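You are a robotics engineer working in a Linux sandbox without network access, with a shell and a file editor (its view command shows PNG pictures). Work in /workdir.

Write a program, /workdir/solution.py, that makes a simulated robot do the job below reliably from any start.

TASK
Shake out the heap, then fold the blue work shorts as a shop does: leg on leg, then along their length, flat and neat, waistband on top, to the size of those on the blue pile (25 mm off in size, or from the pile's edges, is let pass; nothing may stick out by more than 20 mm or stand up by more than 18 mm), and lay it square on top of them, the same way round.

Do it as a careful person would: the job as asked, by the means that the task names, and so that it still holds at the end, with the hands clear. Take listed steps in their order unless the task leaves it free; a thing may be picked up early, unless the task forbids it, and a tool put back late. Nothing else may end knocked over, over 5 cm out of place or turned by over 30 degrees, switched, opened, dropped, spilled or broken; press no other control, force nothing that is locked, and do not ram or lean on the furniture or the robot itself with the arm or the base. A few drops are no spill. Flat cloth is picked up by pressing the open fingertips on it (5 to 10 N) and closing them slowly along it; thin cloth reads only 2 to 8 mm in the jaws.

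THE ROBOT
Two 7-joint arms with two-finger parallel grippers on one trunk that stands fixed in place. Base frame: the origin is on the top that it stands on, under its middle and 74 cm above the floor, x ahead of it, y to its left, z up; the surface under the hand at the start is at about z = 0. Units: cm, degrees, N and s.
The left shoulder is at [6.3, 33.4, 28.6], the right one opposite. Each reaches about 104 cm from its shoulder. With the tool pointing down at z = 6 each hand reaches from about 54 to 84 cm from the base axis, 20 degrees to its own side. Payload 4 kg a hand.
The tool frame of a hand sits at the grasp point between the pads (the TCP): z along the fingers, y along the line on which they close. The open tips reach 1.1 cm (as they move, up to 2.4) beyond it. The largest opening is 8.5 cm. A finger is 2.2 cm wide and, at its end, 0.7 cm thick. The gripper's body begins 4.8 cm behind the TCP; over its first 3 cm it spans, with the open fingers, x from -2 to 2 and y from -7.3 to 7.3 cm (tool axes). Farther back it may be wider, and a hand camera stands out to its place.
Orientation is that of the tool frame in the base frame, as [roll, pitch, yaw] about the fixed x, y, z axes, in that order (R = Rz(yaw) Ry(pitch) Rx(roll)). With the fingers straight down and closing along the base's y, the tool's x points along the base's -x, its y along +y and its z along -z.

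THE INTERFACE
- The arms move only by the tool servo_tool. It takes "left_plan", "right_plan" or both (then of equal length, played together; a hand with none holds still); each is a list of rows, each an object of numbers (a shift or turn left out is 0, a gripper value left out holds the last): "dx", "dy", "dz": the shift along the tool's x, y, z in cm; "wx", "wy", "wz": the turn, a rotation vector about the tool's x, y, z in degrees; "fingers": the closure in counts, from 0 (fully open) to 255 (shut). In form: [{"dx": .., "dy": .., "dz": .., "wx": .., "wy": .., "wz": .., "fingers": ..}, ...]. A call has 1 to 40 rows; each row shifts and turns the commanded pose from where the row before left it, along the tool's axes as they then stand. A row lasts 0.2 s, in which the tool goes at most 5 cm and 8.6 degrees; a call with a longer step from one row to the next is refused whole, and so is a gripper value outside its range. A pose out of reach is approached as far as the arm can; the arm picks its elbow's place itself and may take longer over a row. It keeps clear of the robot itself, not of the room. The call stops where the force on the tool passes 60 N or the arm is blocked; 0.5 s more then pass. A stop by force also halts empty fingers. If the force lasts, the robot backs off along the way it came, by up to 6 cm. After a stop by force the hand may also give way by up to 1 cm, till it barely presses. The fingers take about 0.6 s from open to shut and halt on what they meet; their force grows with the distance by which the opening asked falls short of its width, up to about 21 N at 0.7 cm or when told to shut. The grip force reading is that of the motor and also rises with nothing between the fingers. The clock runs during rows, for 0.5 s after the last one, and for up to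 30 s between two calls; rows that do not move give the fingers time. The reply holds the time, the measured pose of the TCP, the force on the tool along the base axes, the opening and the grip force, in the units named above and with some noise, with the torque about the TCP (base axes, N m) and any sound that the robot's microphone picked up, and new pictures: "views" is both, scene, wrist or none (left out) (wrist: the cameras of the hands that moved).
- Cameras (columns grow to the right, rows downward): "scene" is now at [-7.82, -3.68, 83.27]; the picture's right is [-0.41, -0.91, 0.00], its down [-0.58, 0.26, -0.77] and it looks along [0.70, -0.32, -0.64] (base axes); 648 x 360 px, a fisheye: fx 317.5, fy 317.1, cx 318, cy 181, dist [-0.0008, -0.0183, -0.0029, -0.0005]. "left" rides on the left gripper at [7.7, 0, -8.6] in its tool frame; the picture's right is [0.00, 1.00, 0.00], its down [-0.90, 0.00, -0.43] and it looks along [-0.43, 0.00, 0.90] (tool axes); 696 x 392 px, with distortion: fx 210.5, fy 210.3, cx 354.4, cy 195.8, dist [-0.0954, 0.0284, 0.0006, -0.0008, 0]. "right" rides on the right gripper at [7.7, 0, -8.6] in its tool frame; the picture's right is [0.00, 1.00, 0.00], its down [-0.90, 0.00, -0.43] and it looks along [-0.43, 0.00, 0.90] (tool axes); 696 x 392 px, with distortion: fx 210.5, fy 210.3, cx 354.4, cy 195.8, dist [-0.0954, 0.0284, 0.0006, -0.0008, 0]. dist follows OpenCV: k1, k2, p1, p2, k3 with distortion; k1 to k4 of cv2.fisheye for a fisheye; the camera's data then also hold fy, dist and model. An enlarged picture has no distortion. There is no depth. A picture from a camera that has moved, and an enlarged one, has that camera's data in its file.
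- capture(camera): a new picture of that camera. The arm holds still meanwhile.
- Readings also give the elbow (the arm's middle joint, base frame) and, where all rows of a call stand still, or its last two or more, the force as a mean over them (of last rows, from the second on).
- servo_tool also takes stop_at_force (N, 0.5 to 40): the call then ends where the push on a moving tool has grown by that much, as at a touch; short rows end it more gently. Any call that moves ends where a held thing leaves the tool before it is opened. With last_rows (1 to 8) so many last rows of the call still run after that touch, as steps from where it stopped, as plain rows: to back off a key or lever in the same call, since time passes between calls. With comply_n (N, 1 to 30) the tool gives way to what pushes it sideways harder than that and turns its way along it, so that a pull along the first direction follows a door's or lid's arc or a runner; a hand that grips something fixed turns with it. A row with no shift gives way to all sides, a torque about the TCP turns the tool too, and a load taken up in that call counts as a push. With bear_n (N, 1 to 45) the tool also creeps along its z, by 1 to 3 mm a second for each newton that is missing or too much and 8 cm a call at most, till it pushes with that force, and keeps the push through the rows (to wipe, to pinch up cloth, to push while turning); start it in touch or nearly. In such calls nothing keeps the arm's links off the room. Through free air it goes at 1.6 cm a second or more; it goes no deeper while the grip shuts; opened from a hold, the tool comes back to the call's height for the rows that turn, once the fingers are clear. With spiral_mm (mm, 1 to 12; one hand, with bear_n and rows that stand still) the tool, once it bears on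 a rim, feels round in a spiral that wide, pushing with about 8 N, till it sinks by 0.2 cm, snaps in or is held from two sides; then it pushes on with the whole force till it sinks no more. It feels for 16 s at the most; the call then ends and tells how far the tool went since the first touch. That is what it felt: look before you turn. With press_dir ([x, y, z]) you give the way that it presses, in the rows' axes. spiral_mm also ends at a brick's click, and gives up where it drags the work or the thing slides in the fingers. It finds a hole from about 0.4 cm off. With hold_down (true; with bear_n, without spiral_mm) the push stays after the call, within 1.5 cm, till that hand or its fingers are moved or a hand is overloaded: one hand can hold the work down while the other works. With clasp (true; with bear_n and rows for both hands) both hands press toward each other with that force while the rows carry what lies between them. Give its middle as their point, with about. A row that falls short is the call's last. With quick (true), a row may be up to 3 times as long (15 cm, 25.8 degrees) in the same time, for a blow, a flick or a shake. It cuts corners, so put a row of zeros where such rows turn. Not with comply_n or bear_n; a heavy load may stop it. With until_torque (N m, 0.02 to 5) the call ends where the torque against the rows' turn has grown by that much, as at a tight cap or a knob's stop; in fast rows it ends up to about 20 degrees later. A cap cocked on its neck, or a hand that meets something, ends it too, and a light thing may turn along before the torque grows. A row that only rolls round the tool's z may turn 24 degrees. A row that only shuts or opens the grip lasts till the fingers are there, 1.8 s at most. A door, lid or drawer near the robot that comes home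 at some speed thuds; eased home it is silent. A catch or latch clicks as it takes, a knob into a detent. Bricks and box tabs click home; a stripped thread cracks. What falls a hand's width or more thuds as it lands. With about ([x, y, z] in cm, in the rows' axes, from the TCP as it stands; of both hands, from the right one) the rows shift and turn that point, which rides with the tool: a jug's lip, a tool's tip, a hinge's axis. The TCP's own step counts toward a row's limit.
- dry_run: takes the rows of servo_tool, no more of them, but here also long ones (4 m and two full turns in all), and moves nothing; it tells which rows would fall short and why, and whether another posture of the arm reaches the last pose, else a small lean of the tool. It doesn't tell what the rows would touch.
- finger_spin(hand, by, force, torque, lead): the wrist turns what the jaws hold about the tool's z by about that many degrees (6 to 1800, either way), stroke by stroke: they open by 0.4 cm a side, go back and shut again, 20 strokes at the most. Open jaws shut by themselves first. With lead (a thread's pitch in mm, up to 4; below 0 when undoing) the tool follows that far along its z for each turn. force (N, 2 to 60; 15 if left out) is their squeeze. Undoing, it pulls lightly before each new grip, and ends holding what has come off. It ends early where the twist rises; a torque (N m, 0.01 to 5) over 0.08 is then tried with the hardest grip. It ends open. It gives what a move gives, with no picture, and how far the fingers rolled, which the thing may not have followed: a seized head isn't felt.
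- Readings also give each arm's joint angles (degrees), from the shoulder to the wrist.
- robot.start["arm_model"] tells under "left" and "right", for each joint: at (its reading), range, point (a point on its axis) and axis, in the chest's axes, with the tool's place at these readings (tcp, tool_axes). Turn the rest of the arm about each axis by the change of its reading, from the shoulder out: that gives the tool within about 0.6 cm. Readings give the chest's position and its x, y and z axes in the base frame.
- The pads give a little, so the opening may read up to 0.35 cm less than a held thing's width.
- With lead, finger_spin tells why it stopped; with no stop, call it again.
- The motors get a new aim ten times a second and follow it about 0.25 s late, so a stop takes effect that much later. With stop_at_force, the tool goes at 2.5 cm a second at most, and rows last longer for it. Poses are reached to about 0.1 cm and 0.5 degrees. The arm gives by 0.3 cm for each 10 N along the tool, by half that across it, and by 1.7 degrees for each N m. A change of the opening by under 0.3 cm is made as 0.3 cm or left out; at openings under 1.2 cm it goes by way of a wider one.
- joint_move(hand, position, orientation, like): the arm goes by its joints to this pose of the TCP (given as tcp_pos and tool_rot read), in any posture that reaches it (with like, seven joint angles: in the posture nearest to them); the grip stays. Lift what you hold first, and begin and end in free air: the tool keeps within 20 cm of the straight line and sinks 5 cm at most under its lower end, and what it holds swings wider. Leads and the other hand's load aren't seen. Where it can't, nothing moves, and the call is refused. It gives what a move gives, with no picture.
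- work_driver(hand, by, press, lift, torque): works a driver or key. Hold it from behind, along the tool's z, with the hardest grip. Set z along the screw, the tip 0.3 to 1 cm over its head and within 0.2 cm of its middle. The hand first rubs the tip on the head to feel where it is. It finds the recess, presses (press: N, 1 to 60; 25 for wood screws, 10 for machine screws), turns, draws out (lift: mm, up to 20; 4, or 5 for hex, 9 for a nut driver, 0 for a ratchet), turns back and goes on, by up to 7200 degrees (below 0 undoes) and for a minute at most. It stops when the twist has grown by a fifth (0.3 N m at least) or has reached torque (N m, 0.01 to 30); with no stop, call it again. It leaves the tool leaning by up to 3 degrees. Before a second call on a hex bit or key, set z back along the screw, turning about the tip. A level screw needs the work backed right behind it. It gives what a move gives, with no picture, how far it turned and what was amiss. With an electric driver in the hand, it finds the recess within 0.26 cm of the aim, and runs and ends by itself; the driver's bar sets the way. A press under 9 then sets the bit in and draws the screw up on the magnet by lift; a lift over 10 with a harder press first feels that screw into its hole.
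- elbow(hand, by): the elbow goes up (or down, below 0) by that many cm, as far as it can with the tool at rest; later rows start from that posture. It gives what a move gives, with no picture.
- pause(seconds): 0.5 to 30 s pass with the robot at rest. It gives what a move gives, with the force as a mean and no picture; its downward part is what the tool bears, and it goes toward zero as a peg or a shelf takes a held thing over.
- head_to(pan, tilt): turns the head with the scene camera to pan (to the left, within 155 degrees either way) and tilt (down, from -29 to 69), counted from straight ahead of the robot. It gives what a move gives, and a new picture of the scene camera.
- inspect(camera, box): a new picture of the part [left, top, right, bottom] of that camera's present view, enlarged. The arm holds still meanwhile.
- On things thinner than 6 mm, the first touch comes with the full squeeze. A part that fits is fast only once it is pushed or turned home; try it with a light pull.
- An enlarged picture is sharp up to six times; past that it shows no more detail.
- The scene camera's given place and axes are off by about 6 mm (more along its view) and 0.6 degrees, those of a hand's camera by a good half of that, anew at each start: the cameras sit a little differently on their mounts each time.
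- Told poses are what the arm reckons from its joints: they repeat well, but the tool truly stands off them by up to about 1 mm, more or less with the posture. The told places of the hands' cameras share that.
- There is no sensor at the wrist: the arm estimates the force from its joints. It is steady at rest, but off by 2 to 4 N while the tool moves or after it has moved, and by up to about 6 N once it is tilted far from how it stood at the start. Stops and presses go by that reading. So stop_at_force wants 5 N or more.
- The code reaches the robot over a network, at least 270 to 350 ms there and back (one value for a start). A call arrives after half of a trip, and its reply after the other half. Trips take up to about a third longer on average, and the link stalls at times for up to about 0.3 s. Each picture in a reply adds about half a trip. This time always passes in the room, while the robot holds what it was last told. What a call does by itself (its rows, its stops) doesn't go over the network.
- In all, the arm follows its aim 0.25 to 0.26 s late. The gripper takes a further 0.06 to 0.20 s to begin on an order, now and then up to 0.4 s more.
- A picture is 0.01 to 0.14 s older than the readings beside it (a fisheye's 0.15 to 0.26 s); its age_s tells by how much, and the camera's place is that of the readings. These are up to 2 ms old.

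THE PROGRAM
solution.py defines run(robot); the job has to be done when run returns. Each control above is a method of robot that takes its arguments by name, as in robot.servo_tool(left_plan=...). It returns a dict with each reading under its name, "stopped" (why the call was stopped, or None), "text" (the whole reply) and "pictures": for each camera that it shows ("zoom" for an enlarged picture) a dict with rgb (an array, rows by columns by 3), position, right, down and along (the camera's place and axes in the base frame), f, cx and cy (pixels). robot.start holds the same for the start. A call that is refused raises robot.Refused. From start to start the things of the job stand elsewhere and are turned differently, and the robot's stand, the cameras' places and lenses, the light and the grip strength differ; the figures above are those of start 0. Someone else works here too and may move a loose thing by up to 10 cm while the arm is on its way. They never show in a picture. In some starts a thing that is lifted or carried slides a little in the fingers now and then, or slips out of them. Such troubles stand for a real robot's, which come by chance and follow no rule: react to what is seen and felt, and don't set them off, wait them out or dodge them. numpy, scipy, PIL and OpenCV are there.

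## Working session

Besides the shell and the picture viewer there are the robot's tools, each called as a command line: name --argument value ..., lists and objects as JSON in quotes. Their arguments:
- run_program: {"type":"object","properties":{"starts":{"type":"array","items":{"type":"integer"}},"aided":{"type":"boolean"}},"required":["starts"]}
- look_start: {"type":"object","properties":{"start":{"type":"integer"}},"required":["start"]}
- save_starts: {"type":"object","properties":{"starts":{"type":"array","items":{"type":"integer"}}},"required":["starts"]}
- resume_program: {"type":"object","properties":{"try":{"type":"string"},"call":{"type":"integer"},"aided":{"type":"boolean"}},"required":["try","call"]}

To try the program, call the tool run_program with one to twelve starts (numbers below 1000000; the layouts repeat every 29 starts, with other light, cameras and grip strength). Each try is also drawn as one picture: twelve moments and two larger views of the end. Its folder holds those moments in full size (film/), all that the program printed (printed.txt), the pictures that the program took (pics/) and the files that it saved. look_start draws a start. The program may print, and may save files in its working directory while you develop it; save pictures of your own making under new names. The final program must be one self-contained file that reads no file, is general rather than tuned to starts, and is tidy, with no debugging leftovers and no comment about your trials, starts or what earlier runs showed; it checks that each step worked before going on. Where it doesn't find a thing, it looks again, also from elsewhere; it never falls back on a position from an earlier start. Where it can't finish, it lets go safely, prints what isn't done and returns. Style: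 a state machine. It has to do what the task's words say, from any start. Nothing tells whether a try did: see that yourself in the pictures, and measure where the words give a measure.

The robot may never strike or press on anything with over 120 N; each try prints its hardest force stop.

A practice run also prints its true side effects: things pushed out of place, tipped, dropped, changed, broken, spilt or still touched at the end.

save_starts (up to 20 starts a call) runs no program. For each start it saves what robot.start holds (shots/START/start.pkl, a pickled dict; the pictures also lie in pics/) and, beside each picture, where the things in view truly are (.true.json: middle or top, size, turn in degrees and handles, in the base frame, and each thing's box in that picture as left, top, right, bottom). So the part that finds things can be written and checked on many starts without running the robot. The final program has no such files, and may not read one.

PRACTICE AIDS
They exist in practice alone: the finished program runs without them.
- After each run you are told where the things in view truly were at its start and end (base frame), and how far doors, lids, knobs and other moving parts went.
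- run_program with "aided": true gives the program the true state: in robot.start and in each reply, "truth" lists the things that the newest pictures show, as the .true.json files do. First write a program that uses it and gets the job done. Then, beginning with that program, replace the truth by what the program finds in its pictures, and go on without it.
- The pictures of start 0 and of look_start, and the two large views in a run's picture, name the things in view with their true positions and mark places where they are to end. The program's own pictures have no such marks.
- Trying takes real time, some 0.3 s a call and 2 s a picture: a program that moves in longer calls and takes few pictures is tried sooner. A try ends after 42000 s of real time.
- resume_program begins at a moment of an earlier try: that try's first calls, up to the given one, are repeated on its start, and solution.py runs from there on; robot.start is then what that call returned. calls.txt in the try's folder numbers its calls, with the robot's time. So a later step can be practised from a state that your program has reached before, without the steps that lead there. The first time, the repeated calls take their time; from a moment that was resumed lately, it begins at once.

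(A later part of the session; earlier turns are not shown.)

```bash
cd /workdir && cat src/c_eye.py src/d_plan.py
```

```text
# ---------------------------------------------------------------- seeing

class View:
    """One picture seen from above: where it shows cloth, and what it can't show.

    Dark rods cover what lies behind them; behind white ones, only what is dark counts as cloth.
    """

    def __init__(self, picture, tone, z, dark_rods, white_rods=()):
        self.picture, self.z = picture, z
        self.light = np.log(picture["rgb"].astype("f4").mean(-1) + 10)
        blue, seen = plan_blueness(picture, z)
        post = (GRID[..., 0] < 12) & (abs(GRID[..., 1]) < 40)
        self.covered = ~seen | post | shadow(picture, dark_rods, z)
        self.hidden = self.covered | shadow(picture, white_rods, z)
        bluish = (blue > tone - 0.075) & (blue < tone + 0.1) & ~self.covered
        light, sure = self.light_at(GRID), bluish & ~self.hidden
        dark = light < (np.median(light[sure]) + 0.35 if sure.any() else 0)
        bluish = opened(sure | bluish & dark, 0.5)
        self.cloth = grown(opened(bluish & (blue > tone - 0.04), 0.5), 1.0) & bluish

    def light_at(self, points):
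        return sample(self.picture, self.light, lifted(points, self.z))[0]

    def cloth_at(self, points):
        return value_at(self.cloth.astype("f4"), points) > 0.5

    def seam(self, line, normals, offsets):
        """How plainly a thin dark seam runs beside a line, for each of its points and each offset."""
        step, rim = offsets[1] - offsets[0], 14
        wider = offsets[0] + step * np.arange(-rim, len(offsets) + rim)
        strip = self.light_at(line[:, None] + wider[:, None] * normals[:, None])
        along, across = np.meshgrid(RES * np.arange(-10, 11), step * np.arange(-rim, rim + 1), indexing="ij")
        best = 0
        for slope in np.arange(-0.16, 0.17, 0.08):
            x = (across - slope * along) / 0.15
            kernel = (x * x - 1) * np.exp(-x * x / 2 - along ** 2 / 3.4)
            kernel -= kernel.mean(1, keepdims=True)
            best = np.maximum(best, cv2.filter2D(strip, -1, 2 * kernel / abs(kernel).sum()))
        return best[:, rim:-rim]


class Eye:
    """The cameras, and what they have found of the table and the pile."""

    TILT = 52

    def __init__(self, robot, arms):
        self.robot, self.arms = robot, arms
        self.error = np.zeros(6)
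        self.pile = None

    def aim(self, pan):
        self.wide = self.arms.read(self.robot.head_to(pan=pan, tilt=self.TILT))["pictures"]["scene"]

    def enlarged(self, camera, wide, points):
        """A new picture of the part of a camera's wide one that holds the points."""
        pixels, _ = project(wide, np.asarray(points, float))
        size = wide["rgb"].shape[1::-1]
        box = np.r_[np.clip(pixels.min(0), 0, np.subtract(size, 20)), np.clip(pixels.max(0), 20, size)]
        reply = self.robot.inspect(camera=camera, box=[int(edge) for edge in box])
        seen_truth(reply)  #DEV
        return reply["pictures"]["zoom"]

    def calibrate(self):
        """Finds how the head camera sits, by looking at the shut jaws in known places."""
        sightings = []
        for x, y, z in ((34, 15, 12), (54, 24, 16)):
            poses = {}
            for hand in HANDS:
                tip = np.array([x, y * SIDE[hand], z], float)
                away = unit((tip - self.wide["position"])[:2])
                poses[hand] = np.r_[tip, bearing(away), -25 * away]
            self.arms.move(poses, poses, poses, fingers=255)
            for hand in HANDS:
                close = self.enlarged("scene", self.wide, poses[hand][:3] + 7 * np.r_[np.eye(3), -np.eye(3)])
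                sightings.append(find_pads(close, self.arms.tcp(hand), self.arms.axes(hand)))
        sightings = [pair for pair in sightings if pair is not None]
        if sightings:
            self.error = camera_error(self.wide, sightings)
        log('calib', len(sightings), self.error.round(2))  #DEV

    def survey(self):
        """Finds the table and the colour of the cloth."""
        self.backdrop = corrected(self.wide, self.error)
        wood, self.tone = tones(self.backdrop)
        hidden = self.head_view(self.wide, 0).hidden
        self.table = filled(find_table(self.backdrop, wood, hidden))
        self.on_wood = depth(self.table)
        self.in_sight = depth(self.table & ~hidden)

    def head_view(self, picture, z):
        return View(corrected(picture, self.error), self.tone, z, self.arms.grippers(), self.arms.links())

    def view(self, z=0.5):
        """A new view of the whole table."""
        reply = self.robot.capture(camera="scene")
        seen_truth(reply)  #DEV
        return self.head_view(reply["pictures"]["scene"], z)

    def around(self, points, margin, z=0.5):
        """A new, enlarged view of some places."""
        points = np.reshape(points, (-1, 1, 2)) + margin * np.r_[np.eye(2), -np.eye(2)]
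        return self.head_view(self.enlarged("scene", self.wide, lifted(points.reshape(-1, 2), 0)), z)

    def from_hand(self, point, z):
        """A view of some cloth from above, by the camera of the nearer hand."""
        arms = self.arms
        hand = min(HANDS, key=lambda hand: dist(point, shoulder(hand)[:2]))
        out = bearing(point - shoulder(hand)[:2])
        pose = min((aloft(hand, point - back * heading(out), 35, out) for back in range(0, 26, 2)),
                   key=lambda pose: dist(pose[:2] + (35 - z) * np.tan(np.radians(pose[4:])), point))
        arms.move(*arms.swing(arms.lift(20, [hand]), {hand: pose}), {hand: pose}, fingers=0)
        wide = self.robot.capture(camera=hand)["pictures"][hand]
        picture = self.enlarged(hand, wide, lifted(point + 25 * heading(np.arange(0, 360, 30)).T, z))
        tone = float(np.median(plan_blueness(picture, z)[0][dist(GRID, point) < 5]))
        view = View(picture, tone, z, arms.fingers(hand))
        arms.withdraw([hand])
        return view

    def search(self, find, z):
        """What find(view) finds, if need be with the head turned aside; or None."""
        found = find(self.view(z))
        for pan in (-25, 25):
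            if found is None:
                self.aim(pan)
                found = find(self.view(z))
                self.aim(0)
        return found

    def pieces(self, mask, least):
        """The parts of a mask that lie on the table, largest first."""
        return [part for part in blobs(mask, least) if area(part & self.table) > 0.3 * area(part)]

    def pile_in(self, view):
        """The pile's centre and angle, if some piece of cloth in a view has its outline; or None."""
        parts = self.pieces(view.cloth & ~view.hidden, 250)
        if self.pile is not None:
            parts = [part for part in parts if dist(GRID[part].mean(0), self.pile[0]) < 16]
        misfit, centre, angle = find_pile(view.picture, parts, view.hidden)
        log('pile', round(misfit, 3), np.round(centre, 1), round(angle, 1))  #DEV
        return (centre, angle) if misfit < 0.16 else None

    def note_pile(self, pile):
        self.pile = pile
        shape = placed(FOLDED, *pile)
        self.pile_top = filled(shape)
        self.pile_mask = grown(self.pile_top | filled(cast(self.wide, lifted(shape, PILE_TOP), 0)), 1.5)
        self.off_pile = -depth(self.pile_mask)
        self.room = np.minimum(self.in_sight, self.off_pile)

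    def find_pile(self):
        """Looks for the pile with the head, and else with a hand over each piece of cloth."""
        pile = self.search(self.pile_in, PILE_TOP)
        if pile is None:
            for part in self.pieces(self.view(PILE_TOP).cloth, 250):
                pile = pile or self.pile_in(self.from_hand(GRID[part].mean(0), PILE_TOP))
        if pile is None:
            raise Setback("the pile isn't in sight")
        self.note_pile(pile)

    def look_at_pile(self):
        """Looks closely where the pile now is; the hands must be free."""
        view = self.around([self.pile[0]], 30, PILE_TOP)
        pile = self.pile_in(view)
        if pile is None or area(self.pile_top & view.hidden) > 0.08 * area(self.pile_top):
            view = self.from_hand((pile or self.pile)[0], PILE_TOP)
            pile = self.pile_in(view) or pile
            show('pile', view, None, poly=placed(FOLDED, *(pile or self.pile)), z=PILE_TOP)  #DEV
        if pile is not None:
            self.note_pile(pile)

    def pile_moved(self, view):
        """Whether a view shows the pile elsewhere than it was; its new place is then noted."""
        pile = self.pile_in(view)
        if pile is None or dist(pile[0], self.pile[0]) < 3 and abs(wrap(pile[1] - self.pile[1])) < 10:
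            return False
        self.note_pile(pile)
        return True

    def free(self, points, margin):
        """Whether points all lie on the table, in sight and off the pile."""
        return bool(np.all(value_at(self.in_sight, points) > margin - 1.5)
                    and np.all(value_at(self.off_pile, points) > margin))

    def shorts_in(self, view):
        """The largest piece of cloth beside the pile in a view, or None."""
        beside = view.cloth & ~self.pile_mask
        parts = self.pieces(opened(beside, 0.75), 25)
        return binary_fill_holes(grown(parts[0], 1.0) & beside) if parts else None

    def shorts(self, view):
        """The shorts in a view, as far as they lie beside the pile."""
        mask = self.shorts_in(view)
        if mask is None:
            raise Setback("the shorts aren't where they were laid")
        return mask

    def shorts_uncut(self, view):
        """The shorts in a view, together with the pile if they touch it."""
        beside = self.shorts(view)
        return binary_fill_holes(max(blobs(opened(view.cloth, 0.75), 20), key=lambda part: area(part & beside)))

    def hanging_length(self, view, hand):
        """How far the cloth hangs down from a hand, seen on an upright plane through it."""
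        picture, (x, y, top) = view.picture, self.arms.poses[hand][:3]
        across = heading(bearing((x, y) - picture["position"][:2]) + 90)
        heights, offsets = np.arange(8, top - 22, 0.5), np.arange(-12, 12.1, 0.5)
        plane = np.array([lifted((x, y) + offsets[:, None] * across, z) for z in heights])
        now, before = (sample(p, blueness(p), plane)[0] for p in (picture, self.backdrop))
        behind = cast(picture, plane, 0)
        wood = (value_at(self.on_wood, behind) > 1) & (behind[..., 0] < CORNER[0])
        cloth = ((abs(now - self.tone) < 0.06) & (wood | (before < now - 0.05))
                 & (value_at(self.off_pile, behind) > 0))
        rows = np.flatnonzero(cv2.erode(cloth.astype("u1"), np.ones((3, 3))).any(1))
        return float(top - heights[rows[0]]) if len(rows) else 28.0


# ---------------------------------------------------------------- reading the shorts

class Spot:
    """A frame on the table in which the shorts lie, or are to lie."""

    def __init__(self, origin, angle, cost=0.0):
        self.origin, self.angle, self.cost = origin, float(angle), cost
        self.way = heading(angle)

    def at(self, u, v):
        return placed(np.stack(np.broadcast_arrays(u, v), -1), self.origin, self.angle)

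    def local(self, points):
        return local(points, self.origin, self.angle)


def front(points, along):
    """The middling least first coordinate of the points, over steps along the second axis."""
    return float(np.median([points[abs(points[:, 1] - v) < 0.3, 0].min(initial=99) for v in along]))


def tail_grip(mask, way, keen, light=False):
    """A pinch at the corner of the cloth that points a given way; a light one takes the top layer alone.

    A right-angled corner counts as lying keen cm farther out than it does.
    """
    kernel = disc(4).astype("f4")
    cover = cv2.filter2D(mask.astype("f4"), -1, kernel / kernel.sum())
    points = GRID[mask]
    apex = points[(points @ way - 4 * keen * np.maximum(cover[mask], 0.2)).argmax()]
    inward = unit(points[dist(points, apex) < 6].mean(0) - apex)
    inset, opening = (3.6, LIGHT_PINCH) if light else (2.4, 6.0)
    return Grip(apex + inset * inward, bearing(inward), opening)


class Band:
    """The longest straight piece of waistband, known by its seam, along the border of some cloth.

    The cloth runs on from it roughly along the given angle. It is cornered if
    it ends in two true corners, and whole if these are the waist's width apart.
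    """

    def __init__(self, view, mask, ignored, angle):
        rim, normals = border(mask)
        plain = median_filter(view.seam(rim, normals, np.arange(3.2, 6.1, 0.08)).max(1), 9, mode="wrap")
        marked = (plain > 0.035) & (value_at((ignored | grown(view.covered, 2)).astype("f4"), rim) < 0.5)
        best = np.zeros(len(rim), bool)
        for way in heading(angle + np.arange(-40, 41, 5)).T:
            facing = marked & (normals @ way > 0.88)
            for u in np.unique(np.round(rim[facing] @ way)):
                best = max(best, facing & (abs(rim @ way - u) < 2), key=np.sum)
        self.length = float(dist(rim, np.roll(rim, 1, 0))[best].sum())
        self.corners, self.cornered, self.whole = {}, False, False
        log('band', round(self.length, 1))  #DEV
        if self.length < 8:
            return
        facing = np.degrees(np.arctan2(normals[:, 1], normals[:, 0]))
        turn = wrap(np.roll(facing, -10) - np.roll(facing, 10))
        way, points, turns = unit(normals[best].mean(0)), GRID[mask], []
        for hand in HANDS:
            out = SIDE[hand] * heading(bearing(way) + 90)
            end = (np.where(best, rim @ out, -np.inf).argmax() + np.arange(-24, 25)) % len(rim)
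            sharpest = end[turn[end].argmax()]
            near = points[dist(points, rim[sharpest]).argsort()[:150]]
            self.corners[hand] = near[(near @ (out - way)).argmax()]
            turns.append(turn[sharpest])
        left, right = self.corners.values()
        self.middle, self.width, self.angle = (left + right) / 2, dist(left, right), bearing(left - right) - 90
        if self.length > 20 and self.width < WAIST + 2.6:
            self.cornered = min(turns) > 48 and self.width > WAIST - 6.5
            self.whole = self.width > WAIST - (3.1 if self.cornered else 1.1)
        log('  width %.1f turns %s off %.0f cornered %s whole %s' % (self.width, np.round(turns), wrap(self.angle - angle), self.cornered, self.whole))  #DEV


def band_seam(view, spot):
    """How plain the seam across a halved waist is, and how far from the spot's origin its two ends run."""
    vs, us = np.arange(3, 15.1, RES), np.arange(1.5, 12, 0.08)
    plain = view.seam(spot.at(0, vs), np.tile(spot.way, (len(vs), 1)), us)
    plain = cv2.dilate(plain, np.ones((1, 5)))
    return max((np.median(plain[np.arange(len(vs)), np.linspace(a, b, len(vs)).round().astype(int)]), us[a], us[b])
               for a in range(0, len(us), 2) for b in range(max(a - 40, 0), min(a + 41, len(us)), 2))


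def gap_at(view, spot, u, v):
    """The middle and the width of the bare wood that lies near v across a spot at u."""
    vs = v + np.arange(-12, 12.1, RES)
    cloth = view.cloth_at(spot.at(u, vs))
    bare = vs[~cloth & (abs(vs - v) < 4)]
    if len(bare) < 2:
        return v, 0.0
    inside = bare[abs(bare - v).argmin()]
    right, left = vs[cloth & (vs < inside)].max(initial=vs[0]), vs[cloth & (vs > inside)].min(initial=vs[-1])
    return (right + left) / 2, left - right


def leg_ends(view, spot):
    """Where the gap between two open legs runs, and how far from the waist each ends beside it; or None."""
    v, width = gap_at(view, spot, 36, 0)
    if not 0 < width < 13 or abs(v) > 4 or gap_at(view, spot, 21, v)[1] > 0:
        return None
    us, ends = np.arange(36, 52, RES), []
    for side in (-1, 1):
        lanes = v + side * (width / 2 + np.arange(2.5, 5.6, 0.5))
        bare = ~view.cloth_at(spot.at(us[:, None], lanes))
        ends.append(float(np.median(us[np.r_[bare[:-1], [lanes == lanes]].argmax(0)])))
    return v, ends


# ---------------------------------------------------------------- where to work

SPOTS = np.stack(np.meshgrid(np.arange(14, 86.0, 1.5), np.arange(-63, 66.0, 1.5)), -1).reshape(-1, 2)


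@functools.lru_cache(maxsize=None)
def lean_table(z):
    """The outward lean that the tips need at a height, by distance from the shoulder and way of leaning."""
    amounts = np.arange(-60, 81.0, 2)
    tips = shoulder("left") * [1, 1, 0] + lifted(np.arange(0.5, 130)[:, None] * [1, 0], z)
    leans = heading(np.arange(0, 91, 5)).T[:, None] * amounts[:, None]
    costs = 30 * posture("left", tips[:, None, None], leans)[0] + abs(amounts)
    return np.minimum(costs.min(-1), 150) * np.sign(amounts[costs.argmin(-1)] + 0.1)


def lean_needed(hand, points, z, yaw):
    """The lean of a hand at points; given a yaw, it may lean only along that."""
    d = points - shoulder(hand)[:2]
    out = np.degrees(np.arctan2(d[:, 1], d[:, 0]))
    off = 0 * out if yaw is None else wrap(yaw - out, 180)
    amount = lean_table(z)[np.minimum(np.hypot(*d.T), 129).astype(int), np.round(abs(off) / 5).astype(int)]
    return (amount * heading(out + off)).T


def effort(hand, points, z=1, yaw=None):
    """The cost of having a hand at points."""
    lean, (x, y) = np.hypot(*lean_needed(hand, points, z, yaw).T), points.T
    ease = (lean / 16) ** 2 if yaw is not None else (lean / (26 + 0.4 * z)) ** 4
    return (ease + 0.5 * short_of(dist(points, shoulder(hand)[:2]), 27)
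            + short_of(dist(points, shoulder(OTHER[hand])[:2]), 22)
            + 0.2 * short_of(x, 22) + 2 * short_of(x, 17) + short_of(64, abs(y)))


def efforts(places, z=1, yaw=None):
    """The cost of having both hands at places by hand, with the arms clear of each other."""
    clear, wrists = [], []
    for hand in HANDS:
        root = shoulder(OTHER[hand])[:2]
        arm, tip = places[OTHER[hand]] - root, places[hand] - root
        clear.append(SIDE[hand] * (arm[:, 0] * tip[:, 1] - arm[:, 1] * tip[:, 0]) / (np.hypot(*arm.T) + 1e-9))
        wrists.append(places[hand] - HAND * np.radians(lean_needed(hand, places[hand], z, yaw)))
    return (sum(effort(hand, places[hand], z, yaw) for hand in HANDS)
            + 1.5 * short_of(np.maximum(*clear), 18) + 1.5 * short_of(dist(*wrists), 16))


def abreast(at, u, span):
    return {hand: at(u, SIDE[hand] * span / 2) for hand in HANDS}


def endwise(at, v, waist_hand):
    """The hands' places on the shorts' middle line, one at the waist and one at the hems."""
    return {waist_hand: at(2.2, v), OTHER[waist_hand]: at(LENGTH - 3.2, v)}


def best_spots(cost, angles):
    """For each angle the spot with the least cost(at, angle); at(u, v) is that point of each choice."""
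    spots = []
    for angle in angles:
        costs = cost(lambda u, v: SPOTS + placed((u, v), (0, 0), angle), angle)
        spots.append(Spot(SPOTS[costs.argmin()], angle, costs.min()))
    return spots


def turning(a, b):
    turn = abs(wrap(a - b))
    return 0.01 * turn + 0.05 * short_of(60, turn) + 0.5 * short_of(110, turn)


class Plan:
    """Where each step is done: on bare wood, in sight and in easy reach."""

    def __init__(self, eye):
        self.eye = eye
        self.tail = {hand: min(best_spots(functools.partial(self.tail_cost, hand),
                                          SIDE[hand] * np.arange(0, 131, 10)), key=lambda spot: spot.cost)
                     for hand in HANDS}
        angles = np.arange(-110, 111, 5)
        band = [(-lag, v) for lag in (28, 32, 36) for v in (-19, -9, 0, 9, 19)]
        pairs = best_spots(functools.partial(self.pair_cost, band), angles)
        choices = []
        for hand in HANDS:
            halves = best_spots(functools.partial(self.halved_cost, hand), angles)
            for wide in best_spots(functools.partial(self.open_cost, hand), angles):
                def total(spot):
                    return spot.cost + turning(spot.angle, wide.angle)
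                pair, halved = min(pairs, key=total), min(halves, key=total)
                choices.append((wide.cost + total(pair) + total(halved), hand, pair, wide, halved))
        _, self.waist_hand, self.pair, self.open, self.halved = min(choices, key=lambda choice: choice[0])
        log('plan', self.waist_hand, *[(s.origin.round().tolist(), s.angle, round(float(s.cost), 1)) for s in (*self.tail.values(), self.pair, self.open, self.halved)])  #DEV

    def tight(self, points, margin):
        return short_of(value_at(self.eye.room, points), margin)

    def overhang(self, points, margin):
        return short_of(value_at(self.eye.on_wood, points), margin)

    def near_pile(self, points, margin):
        return short_of(value_at(self.eye.off_pile, points), margin)

    def tail_cost(self, holder, at, angle):
        """The shorts hang over the origin and are trailed along the first axis."""
        eye = np.asarray(self.eye.wide["position"])[:2]
        start, tail, end = at(0, 0), at(14, 0), at(TRAIL_PATH[-1][0], 0)
        behind = sum(self.near_pile(eye + k * (start - eye), 5) for k in (1.2, 1.4, 1.6))
        return (self.tight(at(4, 0), 8) + 2 * self.tight(tail, 9) + self.tight(tail, 12) + self.tight(at(24, 0), 8)
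                + 0.3 * behind + self.overhang(at(30, 0), 10) + 0.1 * self.overhang(end, 0)
                + 0.2 * self.near_pile(at(34, 0), 6)
                + effort(holder, start, 79) + efforts({holder: end, OTHER[holder]: tail}, 30)
                + effort(OTHER[holder], tail, 1, angle) + short_of(tail[:, 0], 30) + short_of(start[:, 0], 28)
                + 0.02 * abs(angle - 70 * SIDE[holder]))

    def pair_cost(self, marks, at, angle):
        """The hands end abreast of the origin; what hangs from them lands behind it, on the marks."""
        lands = 8 * sum(self.tight(at(u, v), 4.5) for u, v in marks) / len(marks)
        lands += 0.08 * sum(self.near_pile(at(-18, v), 0) for v in (-18, 0, 18))
        lag = -np.mean(marks, axis=0)[0]
        regrips = sum(efforts({hand: at(-34, 12 * SIDE[hand]), OTHER[hand]: at(0, -26 * SIDE[hand])})
                      for hand in HANDS)
        return (lands + sum(0.3 * self.overhang(at(0, v), -4) for v in (-26, 26)) + self.overhang(at(0, 0), 5)
                + efforts(abreast(at, 0, 52), 10) + efforts(abreast(at, -PAIR_PATH[0][0], 52), 50)
                + efforts(abreast(at, -lag, 33), 1, angle) + 0.3 * regrips)

    def pair_for(self, marks):
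        """The best spot for cloth that is known to land on these marks."""
        spot = min(best_spots(functools.partial(self.pair_cost, marks), np.arange(-70, 71, 10)),
                   key=lambda spot: spot.cost + turning(spot.angle, self.open.angle))
        log('pair', np.round(np.mean(marks, 0)), spot.origin, spot.angle, round(spot.cost, 1))  #DEV
        return spot

    def open_cost(self, waist_hand, at, angle):
        """The origin is the middle of the waistband; the legs lie along the first axis."""
        lands = (sum(self.tight(at(1, v), 3) for v in (-19, -10, 0, 10, 19))
                 + sum(2 * self.tight(at(LENGTH - 1, v), 3) + self.tight(at(28, v / 2), 4) for v in (-7, 7))
                 + sum(0.3 * self.overhang(at(u, v), -3) + 0.15 * self.near_pile(at(u, v), -2)
                       for u in (25, 43) for v in (-27, -16, 16, 27)))
        return (lands + 0.5 * efforts(abreast(at, 2, 31), 1, angle) + efforts(abreast(at, 48, 31), 46)
                + efforts(endwise(at, 0, waist_hand), 1, angle))

    def halved_cost(self, waist_hand, at, angle):
        """The origin is the waist end of the middle fold; the side seams lie to the left."""
        lands = (sum(2 * self.tight(at(u, v), 2.5) for u, v in ((0, 0), (0, 19), (13, 0), (13, 22), (26, 0), (26, 26)))
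                 + sum(0.3 * self.tight(at(u, v), 1.5) + 0.7 * self.tight(at(u, v), -5) + self.near_pile(at(u, v), -1)
                       for u in (36, LENGTH) for v in (2, 15, 28))
                 + 0.2 * self.near_pile(at(38, 34), 0))
        return (lands + 0.7 * efforts(endwise(at, 0, waist_hand), 1, angle)
                + efforts(endwise(at, 32, waist_hand), 30)
                + efforts({"left": at(CROSS_FOLD, 24), "right": at(CROSS_FOLD, 2.5)}, 1, angle + 90)
                + turning(angle, self.eye.pile[1] - 90))
```

```bash
cd /workdir && cat src/d_job.py
```

```text
# ---------------------------------------------------------------- the job

# Trailing the shorts from one hand: its way along, and the height of their lowest corner if it hung free.
TRAIL_PATH = [(0, 3), (14, -1), (30, -8), (45, -17), (55, -27)]

# Ways of laying hanging cloth: the hands' distance before the end, and their height.
PAIR_PATH = [(44, 44), (31, 38), (19, 29), (8, 19), (0, 11)]
OPEN_PATH = [(48, 46), (34, 40), (23, 30), (6, 7), (0, 1.5)]
HALVED_PATH = [(33, 28), (20, 22.5), (9, 13.5), (4.5, 5.5), (0, 1.3)]
FOLD_PATH = [(35, 27), (28, 22.5), (21, 17.5), (13, 12.5), (4, 5), (0, 1.8)]
PAIR_SPANS = (52, 44, 36)

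# The shorts, leg on leg: first axis from the waist to the hems, second axis from
# the middle fold to the side seams.
HALVED = np.array([(0, 0), (0, 18.5), (4, 18.5), (26, 26.3), (45.5, 29), (45.5, 3), (26, 0)])
CROSS_FOLD = 26.4       # from the waist, at the side seams
FOLDED_WIDTH = 30.4

# How thick a pinch reads that holds both legs: side by side at the hems, and leg on leg.
TWO_HEMS, TWO_LEGS, TWO_PLEATS = 0.305, 0.425, 1.0

# Where the folded shorts are patted, in the axes of HALVED: waistband, middle fold, cross fold, side seam.
PATS = [(2.3, 19.5), (2.3, 17.5), (2.3, 15.5), (2.3, 3), (2.3, 1), (8, 1.5), (14, 1.5), (19, 1.5),
        (23, 1.5), (23.2, 4.5), (23.5, 9), (23.8, 14), (24.1, 19), (24.4, 23.5), (24.6, 26.5),
        (19, 24.5), (13.5, 22.5), (15, 28.5), (9, 28.5), (8, 20), (14, 12), (14, 8.5), (14, 5), (2.3, 2)]

TIME_LIMIT = 1000       # s; after that the shorts aren't shaken out again
FULL_ROUND = 220        # s, about, from the heap to the pile
MOST_SETBACKS = 12


class Job:
    """The states of the job. Each does one step or checks one, and names the next."""

    def __init__(self, robot):
        self.arms = Arms(robot)
        self.eye = Eye(robot, self.arms)
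        self.random = np.random.default_rng(0)
        self.plan = None
        self.doubled = False        # whether leg may still lie on leg while the shorts are shaken out
        self.undone = "the shorts aren't folded"

    def time_for(self, seconds):
        return self.arms.reply["time"] + seconds < VAR['limit']

    def look_round(self):
        """Finds the table and the pile, and chooses where to work."""
        arms, eye = self.arms, self.eye
        arms.home()
        eye.aim(0)
        eye.calibrate()
        arms.withdraw(fingers=0)
        eye.survey()
        eye.find_pile()
        self.plan = Plan(eye)
        return self.take_heap

    # -------------------------------------------------------- shaking out

    def take_heap(self):
        """Pinches the shorts, however they lie, near one of their ends."""
        arms, eye = self.arms, self.eye
        mask = eye.search(eye.shorts_in, 1.5)
        if mask is None:
            raise Setback("the shorts aren't in sight")
        inner = depth(mask)
        places = GRID[(inner > min(2.2, 0.7 * inner.max())) & (eye.on_wood > 2)]
        if not len(places):
            raise Setback("the shorts lie at the table's edge")
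        offsets = places - GRID[mask].mean(0)
        merit = np.hypot(*offsets.T) + 0.27 * offsets @ heading(self.random.uniform(0, 360))
        costs = {hand: effort(hand, places) - merit for hand in HANDS}
        hand = min(HANDS, key=lambda hand: costs[hand].min() + 0.02 * dist(places.mean(0), shoulder(hand)[:2]))
        place = places[costs[hand].argmin()]
        note('heap %s %s area %d' % (hand, place, area(mask)))  #DEV
        opening, self.doubled = LIGHT_PINCH if self.doubled else 8.0, False
        arms.pinch({hand: Grip(place, bearing(place - shoulder(hand)[:2]), opening)}, over=0.3)
        return self.held_by(hand)

    def held_by(self, hand):
        """Starts a round of shaking out from one hand."""
        self.arms.check_hold([hand])
        self.holder, self.tails, self.misses = hand, 0, 0
        return self.shake_out

    def over_tail(self, u, z):
        return {self.holder: aloft(self.holder, self.plan.tail[self.holder].at(u, 0), z, self.tail_yaw)}

    def shake_out(self):
        """Shakes the shorts from one hand, and sees how far down they hang."""
        arms, eye, holder = self.arms, self.eye, self.holder
        if not self.time_for(0):
            return self.give_up
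        spot, other = self.plan.tail[holder], OTHER[holder]
        self.tail_yaw = bearing(spot.origin - shoulder(holder)[:2]) + SIDE[holder] * self.random.uniform(0, 60)
        arms.move(arms.lift(22), {**arms.lift(40, [holder]), other: arms.rest_pose(other)},
                  self.over_tail(0, 79), step=8)
        arms.shake([holder], 10)
        arms.check_hold([holder])
        view = eye.view(PILE_TOP)
        if eye.pile_moved(view):
            self.plan = Plan(eye)
            return self.shake_out
        self.length = eye.hanging_length(view, holder)
        note('hang L %.1f' % self.length); tell()  #DEV
        return self.take_tail

    def take_tail(self):
        """Trails the shorts over the table, and pinches their lowest corner with the other hand."""
        arms, eye, holder = self.arms, self.eye, self.holder
        picker, spot = OTHER[holder], self.plan.tail[holder]
        length = self.length + min(((66 if self.tails else 59) - self.length) / 2, 5) - 4 * (self.misses % 3)
        arms.move(*[self.over_tail(u, length + z) for u, z in TRAIL_PATH], step=6)
        if arms.twisted(holder):
            arms.unwind(holder, arms.poses[holder])
        arms.check_hold([holder])
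        view = eye.around([spot.at(6, 0), spot.at(24, 0)], 22)
        mask = eye.shorts(view)
        light = self.length < 46 and self.tails > 0 and self.misses % 2 == 0
        grips = choose_yaws({picker: tail_grip(mask, -spot.way, 2.5, light)})
        show('tail', view, mask, [], grips)  #DEV
        if eye.free(grips[picker].place, 2):
            arms.pinch(grips)
        if not arms.holds(picker):
            self.misses += 1
            return self.shake_out
        self.tails, self.misses = self.tails + 1, 0
        if self.length > 51 or self.tails > 2:
            self.pickers = [picker]
            return self.held_by_both()
        arms.move(arms.lift(12, [picker]))
        arms.let_go([holder])
        self.holder = picker
        return self.shake_out

    def held_by_both(self):
        """Starts the tries at spreading the shorts with a new pair of grips."""
        self.pair_spot, self.spans, self.shifted = self.plan.pair, list(PAIR_SPANS), False
        return self.lay_pair

    def lay_pair(self):
        """Spreads the shorts by two far corners. These are both hems once the waistband lands last."""
        arms, spot, span = self.arms, self.pair_spot, self.spans[0]
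        if not self.time_for(0):
            return self.give_up
        hold = Hold(arms, np.clip(arms.span(), 24, min(span, 44)), yaw=-90)
        hold.carry(abreast(spot.at, -PAIR_PATH[0][0], span), 54)
        hold.stretch(span + 2, 2)
        arms.shake()
        hold.lay(spot.origin, spot.way, PAIR_PATH)
        return self.check_pair

    def check_pair(self):
        """Looks for the waistband where the cloth landed last."""
        arms, eye, spot = self.arms, self.eye, self.pair_spot
        view = eye.around([spot.at(-24, 14), spot.at(-24, -14)], 24)
        near_hands = spot.local(GRID)[..., 0] > -10
        band = self.band = Band(view, eye.shorts_uncut(view), eye.pile_mask | near_hands, spot.angle)
        self.apex = tail_grip(eye.shorts(view), -spot.way, 5)
        show('pair', view, eye.shorts_uncut(view), list(band.corners.values()), {'left': self.apex})  #DEV
        found = band.length > 16 and abs(wrap(band.angle - spot.angle)) < 30
        if band.whole:
            marks = spot.local(np.linspace(*band.corners.values(), 5))
        elif found:
            marks = np.c_[np.full(5, spot.local(band.middle)[0]), np.linspace(-19, 19, 5)]
        else:
            marks = spot.local([self.apex.place])
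        free = eye.free(spot.at(*marks.T), 0.6 if len(marks) > 1 else 2)
        if band.whole and free:
            arms.let_go()
            self.open_lays = self.regrips = 0
            return self.lay_open
        if not free and not self.shifted:
            if len(marks) == 1 and value_at(eye.off_pile, self.apex.place) < 3:
                marks = np.r_[marks, marks + 9 * unit(spot.local(eye.pile[0]) - marks[0])]
            self.pair_spot, self.shifted = self.plan.pair_for(marks), True
            return self.lay_pair
        if found and len(self.spans) > 1:
            self.spans.pop(0)
            self.pair_spot = self.plan.pair_for(marks - (3, 0))
            return self.lay_pair
        return self.take_apex

    def take_apex(self):
        """One hand gives up its corner for the one that landed farthest behind."""
        arms, place = self.arms, self.apex.place
        hands = sorted(HANDS, key=lambda hand: (self.pickers[-2:] == [hand] * 2, dist(place, arms.xy(hand))))
        able = [hand for hand in hands if dist(place, arms.xy(OTHER[hand])) > 22
                and efforts({hand: place[None], OTHER[hand]: arms.xy(OTHER[hand])[None]}) < 10]
        log('apex', hands, able)  #DEV
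        if not able or len(self.pickers) > 4 or not self.eye.free(place, 2):
            return self.recover
        arms.let_go(able[:1])
        arms.pinch(choose_yaws({able[0]: self.apex}))
        arms.check_hold()
        self.pickers.append(able[0])
        return self.held_by_both()

    def lay_open(self):
        """Shakes the shorts out by the corners of the waistband and lays them open."""
        arms, spot, band = self.arms, self.plan.open, self.band
        self.open_lays += 1
        waist = Spot(band.middle, band.angle)
        grips = {hand: Grip(waist.at(2.3, SIDE[hand] * (band.width / 2 - 1.9)), band.angle + 90, 4.6)
                 for hand in HANDS}
        arms.pinch(choose_yaws(grips, abreast(spot.at, 2, 31)))
        arms.check_hold()
        hold = Hold(arms, arms.span() + np.clip(WAIST - band.width - 0.6, 0, 1.5))
        hold.carry(abreast(spot.at, OPEN_PATH[0][0] - 1, 31), 53)
        arms.shake(stroke=7)
        side_look(self, 'whang')  #DEV
        hold.lay(spot.at(1, 0), -spot.way, OPEN_PATH)
        hold.release(-1.5 * spot.way, 4.0)
        arms.withdraw()
        return self.check_open

    def check_open(self):
        """The waistband must lie straight, and both legs drawn out to their length."""
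        eye, spot = self.eye, self.plan.open
        view = eye.around([spot.at(u, v) for u in (8, 38) for v in (-14, 14)], 16)
        mask = eye.shorts_uncut(view)
        band = self.band = Band(view, mask, eye.pile_mask, spot.angle)
        show('open', view, mask, list(band.corners.values()))  #DEV
        if not band.whole and not band.cornered:
            raise Setback("the waistband doesn't lie straight")
        waist = Spot(band.middle, band.angle)
        self.lying = Spot(waist.at(front(waist.local(GRID[mask]), np.arange(-3, 3.1, 0.5)), 0), band.angle)
        middle, ends = leg_ends(view, self.lying) or (0, [0, 0])
        log('NOTE ends', round(middle, 1), ends)  #DEV
        leeway = 0.5 * (self.open_lays - 1)
        if band.whole and min(ends) > LENGTH - 3.1 - leeway and np.ptp(ends) < 2.3 + leeway:
            self.hem, self.strokes = (min(np.mean(ends), min(ends) + 0.5) - 3.1, middle), 0
            return self.check_gap(view)
        if self.open_lays > 3:
            raise Setback("the legs don't lie straight")
        return self.lay_open

    # -------------------------------------------------------- folding

    def check_gap(self, view):
        """The legs must lie so close that one open hand takes both."""
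        u, v = self.hem
        v, self.gap = gap_at(view, self.lying, u, v)
        self.hem = u, v
        log('NOTE gap %.1f at %.1f %.1f' % (self.gap, u, v))  #DEV
        if self.gap < 4.3 or self.strokes > 1:
            return self.take_middle
        rows = [(row, *gap_at(view, self.lying, row, v)) for row in np.arange(u, 29, -0.5)]
        self.stroke = min(rows, key=lambda row: abs(row[2] - 6.0))
        return self.close_gap

    def close_gap(self):
        """Strokes the legs towards each other."""
        arms, lying, (u, v, gap) = self.arms, self.lying, self.stroke
        hand = OTHER[self.plan.waist_hand]
        self.strokes += 1
        stroke = Grip(lying.at(u, v), lying.angle, 8.5, rest=max(2.5, 9.2 - gap))
        arms.pinch(choose_yaws({hand: stroke}), force=6)
        arms.withdraw([hand], fingers=closure(stroke.rest + 0.7))
        view = self.eye.around([lying.at(36, 0)], 20)
        show('gap', view, view.cloth)  #DEV
        return self.check_gap(view)

    def take_middle(self):
        """Pinches the middle of the waistband with one hand, and both legs' inner hems with the other."""
        lying, waist_hand, (u, v) = self.lying, self.plan.waist_hand, self.hem
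        more = 0.7 * self.regrips
        grips = {waist_hand: Grip(lying.at(2.0 + more, 0), lying.angle, 4.5 + more),
                 OTHER[waist_hand]: Grip(lying.at(u - more, v), lying.angle,
                                         np.clip(self.gap + VAR['hstrip'] + more, 5.5, 8.5))}
        if self.arms.grasp(choose_yaws(grips, endwise(self.plan.halved.at, 0, waist_hand)), TWO_HEMS):
            self.regrips = 0
            return self.lay_halved
        self.regrips += 1
        if self.regrips > 2:
            raise Setback("one hand can't get hold of both legs")
        return self.check_open

    def lay_halved(self):
        """Hangs the shorts by their middle line, so that leg meets leg, and lays them flat."""
        arms, spot = self.arms, self.plan.halved
        hold = Hold(arms, arms.span() + VAR['hstretch'])
        hold.carry(endwise(spot.at, HALVED_PATH[0][0] - 10, self.plan.waist_hand), 38)
        note('carried')  #DEV
        arms.shake(stroke=7)
        side_look(self, 'hhang')  #DEV
        if not arms.thickness_within(TWO_HEMS):
            raise Setback("a leg slipped out of the fingers")
        way = heading(spot.angle - 90)
        hold.lay(spot.at(LENGTH / 2 - 0.5, 2), way, HALVED_PATH)
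        hold.release(4.5 * way, 3.5)
        arms.withdraw()
        return self.check_halved

    def check_halved(self):
        """The outline must be that of one leg, with the waistband square across its end."""
        eye, spot = self.eye, self.plan.halved
        view = eye.around(placed(HALVED, spot.origin, spot.angle), 9)
        mask = eye.shorts(view)
        misfit, origin, angle = fit_outline(HALVED, mask, view.covered | eye.pile_mask,
                                            [np.r_[spot.origin, spot.angle]])
        points = local(GRID[mask], origin, angle)
        corner = front(points, np.arange(3, 16, 0.5)), front(points[:, ::-1], np.arange(3, 26, 0.5))
        self.lying, self.points = Spot(placed(corner, origin, angle), angle), points - corner
        plain, *seam = band_seam(view, self.lying)
        log('NOTE halved %.3f' % misfit, origin.round(1), round(angle, 1), 'area', round(area(mask)), 'seam', np.round([plain, *seam], 3))  #DEV
        show('halved', view, mask, [], None, placed(HALVED, origin, angle))  #DEV
        neat = misfit < VAR['hfit'] and plain > 0.03 and np.ptp(seam) < VAR['hseam']
        if misfit > 0.25 or not neat and self.time_for(FULL_ROUND):
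            self.doubled = True
            raise Setback("leg doesn't lie on leg")
        eye.look_at_pile()
        return self.take_cross_fold

    def take_cross_fold(self):
        """Pinches both ends of the cross fold, which slants so that the folded shorts get the pile's width."""
        lying, points = self.lying, self.points
        line = points[abs(points[:, 0] - CROSS_FOLD) < 1.2, 1]
        ends = {"left": np.percentile(line, 99.5), "right": np.percentile(line, 0.5)}
        outward = points @ (0.3, 1)
        hem = points[outward > np.percentile(outward, 99.8)].mean(0)
        slant = np.clip((FOLDED_WIDTH + 0.9 - hem[1]) / (2 * max(hem[0] - CROSS_FOLD, 8)), 0, 0.08)
        shift, opening = ((0, 5.2), (-0.8, 4.6), (0.5, 6.2))[self.regrips]
        marks = {hand: (CROSS_FOLD + shift + slant * (v - 24), v - 2.5 * SIDE[hand]) for hand, v in ends.items()}
        log('fold', np.round(list(ends.values()), 1), hem.round(1), slant.round(3))  #DEV
        centre, angle = self.eye.pile
        self.goal = Spot(placed((-FOLDED_WIDTH / 2, 13.4), centre, angle), angle - 90)
        self.places = {hand: self.goal.at(u - 1.5, v) for hand, (u, v) in marks.items()}
        grips = {hand: Grip(lying.at(*mark), lying.angle + 90 - np.degrees(slant), opening)
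                 for hand, mark in marks.items()}
        most = TWO_PLEATS if self.regrips < 2 else np.inf
        if self.arms.grasp(choose_yaws(grips, self.places), TWO_LEGS, most, over=0.4, force=9):
            return self.lay_on_pile
        self.regrips += 1
        if self.regrips > 2:
            self.doubled = True
            raise Setback("the hands can't get hold of both legs")
        return self.check_halved

    def lay_on_pile(self):
        """Lifts the shorts by their cross fold and lays them on the pile, waistband on top."""
        arms, places = self.arms, self.places
        hold = Hold(arms, arms.span() + 0.2)
        way = heading(bearing(places["left"] - places["right"]) - 90)
        hold.carry({hand: place - FOLD_PATH[0][0] * way for hand, place in places.items()}, 37)
        note('carried')  #DEV
        arms.shake(stroke=VAR['fshake'])
        side_look(self, 'fhang')  #DEV
        if not arms.thickness_within(TWO_LEGS) and self.time_for(FULL_ROUND):
            raise Setback("a leg slipped out of the fingers")
        hold.lay((places["left"] + places["right"]) / 2, way, FOLD_PATH, PILE_TOP)
        hold.release(1.5 * way, 3.5)
        self.undone = "the shorts don't lie neatly on the pile"
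        arms.withdraw()
        final_look(self, 'placed')  #DEV
        return self.pat_flat

    def pat_flat(self):
        """Presses the folds and the waistband flat with the fingertips."""
        arms, goal = self.arms, self.goal
        places, yaw = goal.at(*np.transpose(PATS)), goal.angle + 90
        efforts_by_hand = np.array([effort(hand, places, 4, yaw) for hand in HANDS])
        main = efforts_by_hand.sum(1).argmin()
        others = efforts_by_hand[main] > efforts_by_hand[1 - main] + 4
        for hand, share in ((HANDS[main], places[~others]), (HANDS[1 - main], places[others])):
            if len(share):
                grip = choose_yaws({hand: Grip(share.mean(0), yaw, 2.5)})[hand]
                arms.pat(hand, [level(hand, place, PILE_TOP + VAR['pat'], grip.yaw) for place in share], grip.opening)
        return self.check_done

    def check_done(self):
        """Nothing may stick out over the pile, and the waistband must lie on top along its edge."""
        eye, (centre, angle) = self.eye, self.eye.pile
        view = eye.from_hand(centre, PILE_TOP + 1)
        mask = eye.pieces(opened(view.cloth, 0.5), 300)
        points = local(GRID[mask[0]], centre, angle) if mask else np.full((1, 2), 99.0)
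        low, high = points.min(0), points.max(0)
        plain, *seam = band_seam(view, self.goal)
        log('NOTE done', low.round(1), high.round(1), 'seam', np.round([plain, *seam], 3))  #DEV
        show('done', view, mask[0] if mask else None, poly=placed([(-15.85, -13.9), (15.85, -13.9), (15.85, 13.9), (-15.85, 13.9)], centre, angle), z=4.2)  #DEV
        final_look(self, 'final')  #DEV
        inside = np.all(np.maximum(-low, high) < np.array(PILE_SIZE) / 2 + 1.9)
        if inside and plain > 0.03 and 1.8 < min(seam) and max(seam) < 7 and np.ptp(seam) < 2.2:
            self.undone = None
            return None
        return self.take_back if self.time_for(FULL_ROUND) else self.give_up

    # -------------------------------------------------------- setbacks

    def take_back(self):
        """Takes badly folded shorts off the pile again, by the waistband or else by the cross fold."""
        arms = self.arms
        for mark, opening in (((3, 14), LIGHT_PINCH), ((3, 4), 5), ((20, 8), 5), ((20, 18), 6)):
            place = self.goal.at(*mark)
            hand = min(HANDS, key=lambda hand: effort(hand, place[None]))
            arms.pinch(choose_yaws({hand: Grip(place, self.goal.angle + 90, opening)}), over=PILE_TOP + 0.3)
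            if arms.holds(hand):
                self.undone = "the shorts aren't folded"
                return self.held_by(hand)
            arms.withdraw([hand], fingers=closure(4))
        return self.give_up

    def single_hold(self):
        """Leaves the shorts to one hand at most and clears the other away. Returns the holder or None."""
        arms = self.arms

        def drawback(hand):
            return arms.width(hand) + 0.15 * (hand != arms.latest) + effort(hand, arms.xy(hand)[None], 20)[0] / 30

        holder = min(filter(arms.holds, HANDS), key=drawback, default=None)
        free = [hand for hand in HANDS if hand != holder]
        arms.let_go(free)
        arms.play({hand: [raised(arms.poses[hand], z) for z in (4, 8, 12)] for hand in free})
        if holder is not None and dist(arms.xy(holder), arms.rest_pose(OTHER[holder])[:2]) < 35:
            arms.move(arms.lift(30, [holder]), {holder: aloft(holder, np.array([45, 0]), 45, arms.yaw(holder))})
        arms.home(free)
        if holder is not None and arms.twisted(holder):
            xy = arms.xy(holder)
            arms.unwind(holder, aloft(holder, xy, 40, bearing(xy - shoulder(holder)[:2])))
        return holder

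    def recover(self):
        """Goes on from a hand that still holds the shorts, or else from the heap."""
        if self.plan is None:
            return self.look_round
        holder = self.single_hold()
        if not self.time_for(0):
            return self.give_up
        return self.take_heap if holder is None else self.held_by(holder)

    def give_up(self):
        """Lays down what a hand still holds, on bare wood, and clears the hands away."""
        arms = self.arms
        if self.plan is not None and any(arms.holds(hand) for hand in HANDS):
            self.holder = self.single_hold()
            self.tail_yaw = arms.yaw(self.holder)
            arms.move(arms.lift(40, [self.holder]), self.over_tail(0, 70), self.over_tail(14, 35),
                      self.over_tail(14, 10), step=6)
        arms.let_go()
        arms.withdraw()
        return None


def run(robot):
    job = Job(robot)
    begin(job)  #DEV
    state, setbacks = job.look_round, 0
    while state is not None and setbacks < MOST_SETBACKS + 3:
        try:
            log('==', state.__name__)  #DEV
            job.arms.raise_elbows()
            state = state()
        except (Setback, robot.Refused) as setback:
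            print("Setback:", setback)
            log('SETBACK', setback); note('setback')  #DEV
            setbacks += 1
            state = job.recover if setbacks < MOST_SETBACKS else job.give_up
        if state == job.give_up and VAR['quit']: return  #DEV
    if state is not None:
        job.arms.let_go()
    print("Not done: " + job.undone if job.undone else "The shorts lie folded on the pile.")
```

```bash
cd /workdir && cat src/z_dev.py; cat dev/brief.py; ls runs | tail -30
```

```text
# ---- development hooks
import os, time, traceback
_D = {'n': 0, 't0': time.time(), 'truth': None, 'f': None}
def log(*a):
    _D['f'] = _D['f'] or open('log.txt', 'w'); _D['f'].write(' '.join(map(str, a)) + '\n'); _D['f'].flush()
def seen_truth(reply):
    for t in reply.get('truth') or []:
        if t['name'] == 'blue work shorts': _D['truth'] = t
        if t['name'].startswith('folded') and t['centre'][2] > 1.8 and _D['job'].eye.pile:
            a = _D['job'].eye.pile[1]; _D['pile'] = np.array(t['centre'][:2]), a + wrap(t['yaw'] - a, 180)
def note(tag):
    L = _D['job'].arms.reply; P = _D['job'].arms.poses
    log(tag, 't', L['time'], 'cpu', round(time.time() - _D['t0']), *[f"| {h[0]} {P[h].round(1).tolist()} F{np.round(L[h+'_ft_force']).astype(int).tolist()} w{L[h+'_width']} J{np.round(L[h+'_joint angles']).astype(int).tolist()}".replace(', ', ',') for h in HANDS])
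def tell():
    t = _D['truth']
    if t: log('   T', t['own_corners'], 'neck', t['neck'], 'top', t['top_z'], 'open', t['lies_open'], 'box', [c[:2] for c in t['corners']])
def show(tag, view, mask, pts=(), grips=None, poly=None, z=0.5):
    _D['n'] += 1; p = view.picture; S = 2
    G = cv2.resize(GRID.astype('f4'), None, fx=S, fy=S, interpolation=cv2.INTER_LINEAR)
    im, ok = sample(p, p['rgb'], lifted(G, z)); im = np.clip(im * (125 / np.median(im[ok])), 0, 255).astype('u1')
    c = lambda q: tuple(int(v) for v in cell(q) * S + 0.5)
    if mask is not None:
        cv2.drawContours(im, [k * S for k in cv2.findContours(mask.astype('u1'), 0, 1)[0]], -1, (0, 200, 0), 1)
    for q in pts: cv2.circle(im, c(q), 4, (255, 0, 255), 1)
    for g in (grips or {}).values():
        q, yaw = g.place, g.yaw
        for s in (1, -1):
            m = q + s * g.opening / 2 * heading(yaw + 90); cv2.line(im, c(m - 1.1 * heading(yaw)), c(m + 1.1 * heading(yaw)), (255, 255, 255), 2)
    if poly is not None: cv2.polylines(im, [np.array([c(q) for q in poly])], True, (255, 80, 80), 1)
    if _D['truth']:
        for i, q in enumerate(_D['truth']['own_corners']): cv2.circle(im, c(q[:2]), 2, (255, 0, 0) if i < 2 else (255, 255, 0), -1)
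    m = mask if mask is not None and mask.any() else filled(poly)
    mid = (GRID[m].min(0) + GRID[m].max(0)) / 2; x, y = c(mid); H = 280 if tag not in ('final', 'placed', 'pile', 'done') else 190
    im = cv2.copyMakeBorder(im, H, H, H, H, 0)[y:y + 2 * H, x:x + 2 * H]
    cv2.imwrite('v%02d_%s.jpg' % (_D['n'], tag), im[..., ::-1]); note('show ' + tag); tell()
def side_look(job, tag):
    a = job.arms; mid = (a.poses['left'][:3] + a.poses['right'][:3]) / 2 - [0, 0, 12]
    p = job.eye.enlarged('scene', job.eye.wide, mid + 24 * np.r_[np.eye(3), -np.eye(3)]); _D['n'] += 1
    cv2.imwrite('v%02d_%s.jpg' % (_D['n'], tag), p['rgb'][..., ::-1]); note(tag); tell()
def final_look(job, tag):
    c, a = job.eye.pile; v = job.eye.around([c], 27, z=4.2)
    show(tag, v, None, poly=placed([(-15.85, -13.9), (15.85, -13.9), (15.85, 13.9), (-15.85, 13.9)], c, a), z=4.2)
    t = _D['truth']
    c, a = _D.get('pile') or (c, a)
    if t:
        log('FINAL', tag, 'own', local(np.array(t['own_corners'] + [t['neck']])[:, :2], c, a).round(1).tolist(), 'z', [q[2] for q in t['own_corners']], 'top', t['top_z'], 'quad', local(np.array(t['corners'])[:, :2], c, a).round(1).tolist())
VAR = {}
def begin(job):
    _D['job'] = job; st = int(os.getcwd().split('start')[-1]); job.random = np.random.default_rng(st)
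    VAR.update(VARIANTS.get(st, VARIANTS['*'])); log('VAR', VAR)
_run = run
def run(robot):
    try: _run(robot)
    except Exception: log(traceback.format_exc()); raise
"""Compact log: states, grips against the true corners."""
import sys,re,glob,json,numpy as np
N=['H0','H1','W0','W1']
for d in sorted(glob.glob(f'/workdir/runs/{sys.argv[1]}_start*'),key=lambda d:int(d.split('start')[-1])):
    if len(sys.argv)>2 and d.split('start')[-1] not in sys.argv[2:]: continue
    L=open(d+'/log.txt').read().split('\n'); out=[]
    for i,l in enumerate(L):
        if l.startswith(('hang L','show pair','show apex','whang','hhang','fhang','show open','show halved')):
            t=re.search(r' t ([\d.]+)',l).group(1); s=l.split(' t ')[0].replace('show ','').replace('hang L ','L')+'@'+t.split('.')[0]
            if L[i+1].startswith('   T'):
                C=np.array(json.loads(L[i+1][5:].split(' neck')[0]))
                for h,p,w in re.findall(r'\| ([lr]) (\[[^]]*\]) F\S+ w([\d.]+)',l):
                    if float(w)<2: p=np.array(json.loads(p))[:3]; k=np.linalg.norm(C-p,axis=1); s+=f' {h}:{N[k.argmin()]}+{k.min():.0f}/{w}'
                if l.startswith('hang'): s+=' trueL%.0f'%(79-min(C[:2,2].min()-3,C[2:,2].min()))
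                if l.startswith(('show open','show halved')): s+=' open'+re.search(r'open ([\d.]+)',L[i+1]).group(1)+' top'+re.search(r'top ([\d.]+)',L[i+1]).group(1)
            out.append(s)
        elif l.startswith('span'): out.append('s'+l.split()[1])
        elif l.startswith(('SETBACK','SHORT')): out.append(l[:75])
        elif l.startswith(('LAY','FINAL','pair ','Trace','GIVE','NOTE')): out.append(l.replace('.0,',',').replace('.0]',']').replace(', ',','))
    print('##',d.split('start')[-1],' | '.join(out))
037_start23
037_start24
037_start4
037_start5
038_start0
038_start1
038_start12
038_start19
038_start2
038_start20
038_start22
038_start25
038_start4
038_start6
038_start7
038_start9
039_start0
039_start1
039_start10
039_start13
039_start16
039_start18
039_start19
039_start2
039_start21
039_start3
039_start5
039_start7
040_start5
041_start5
```

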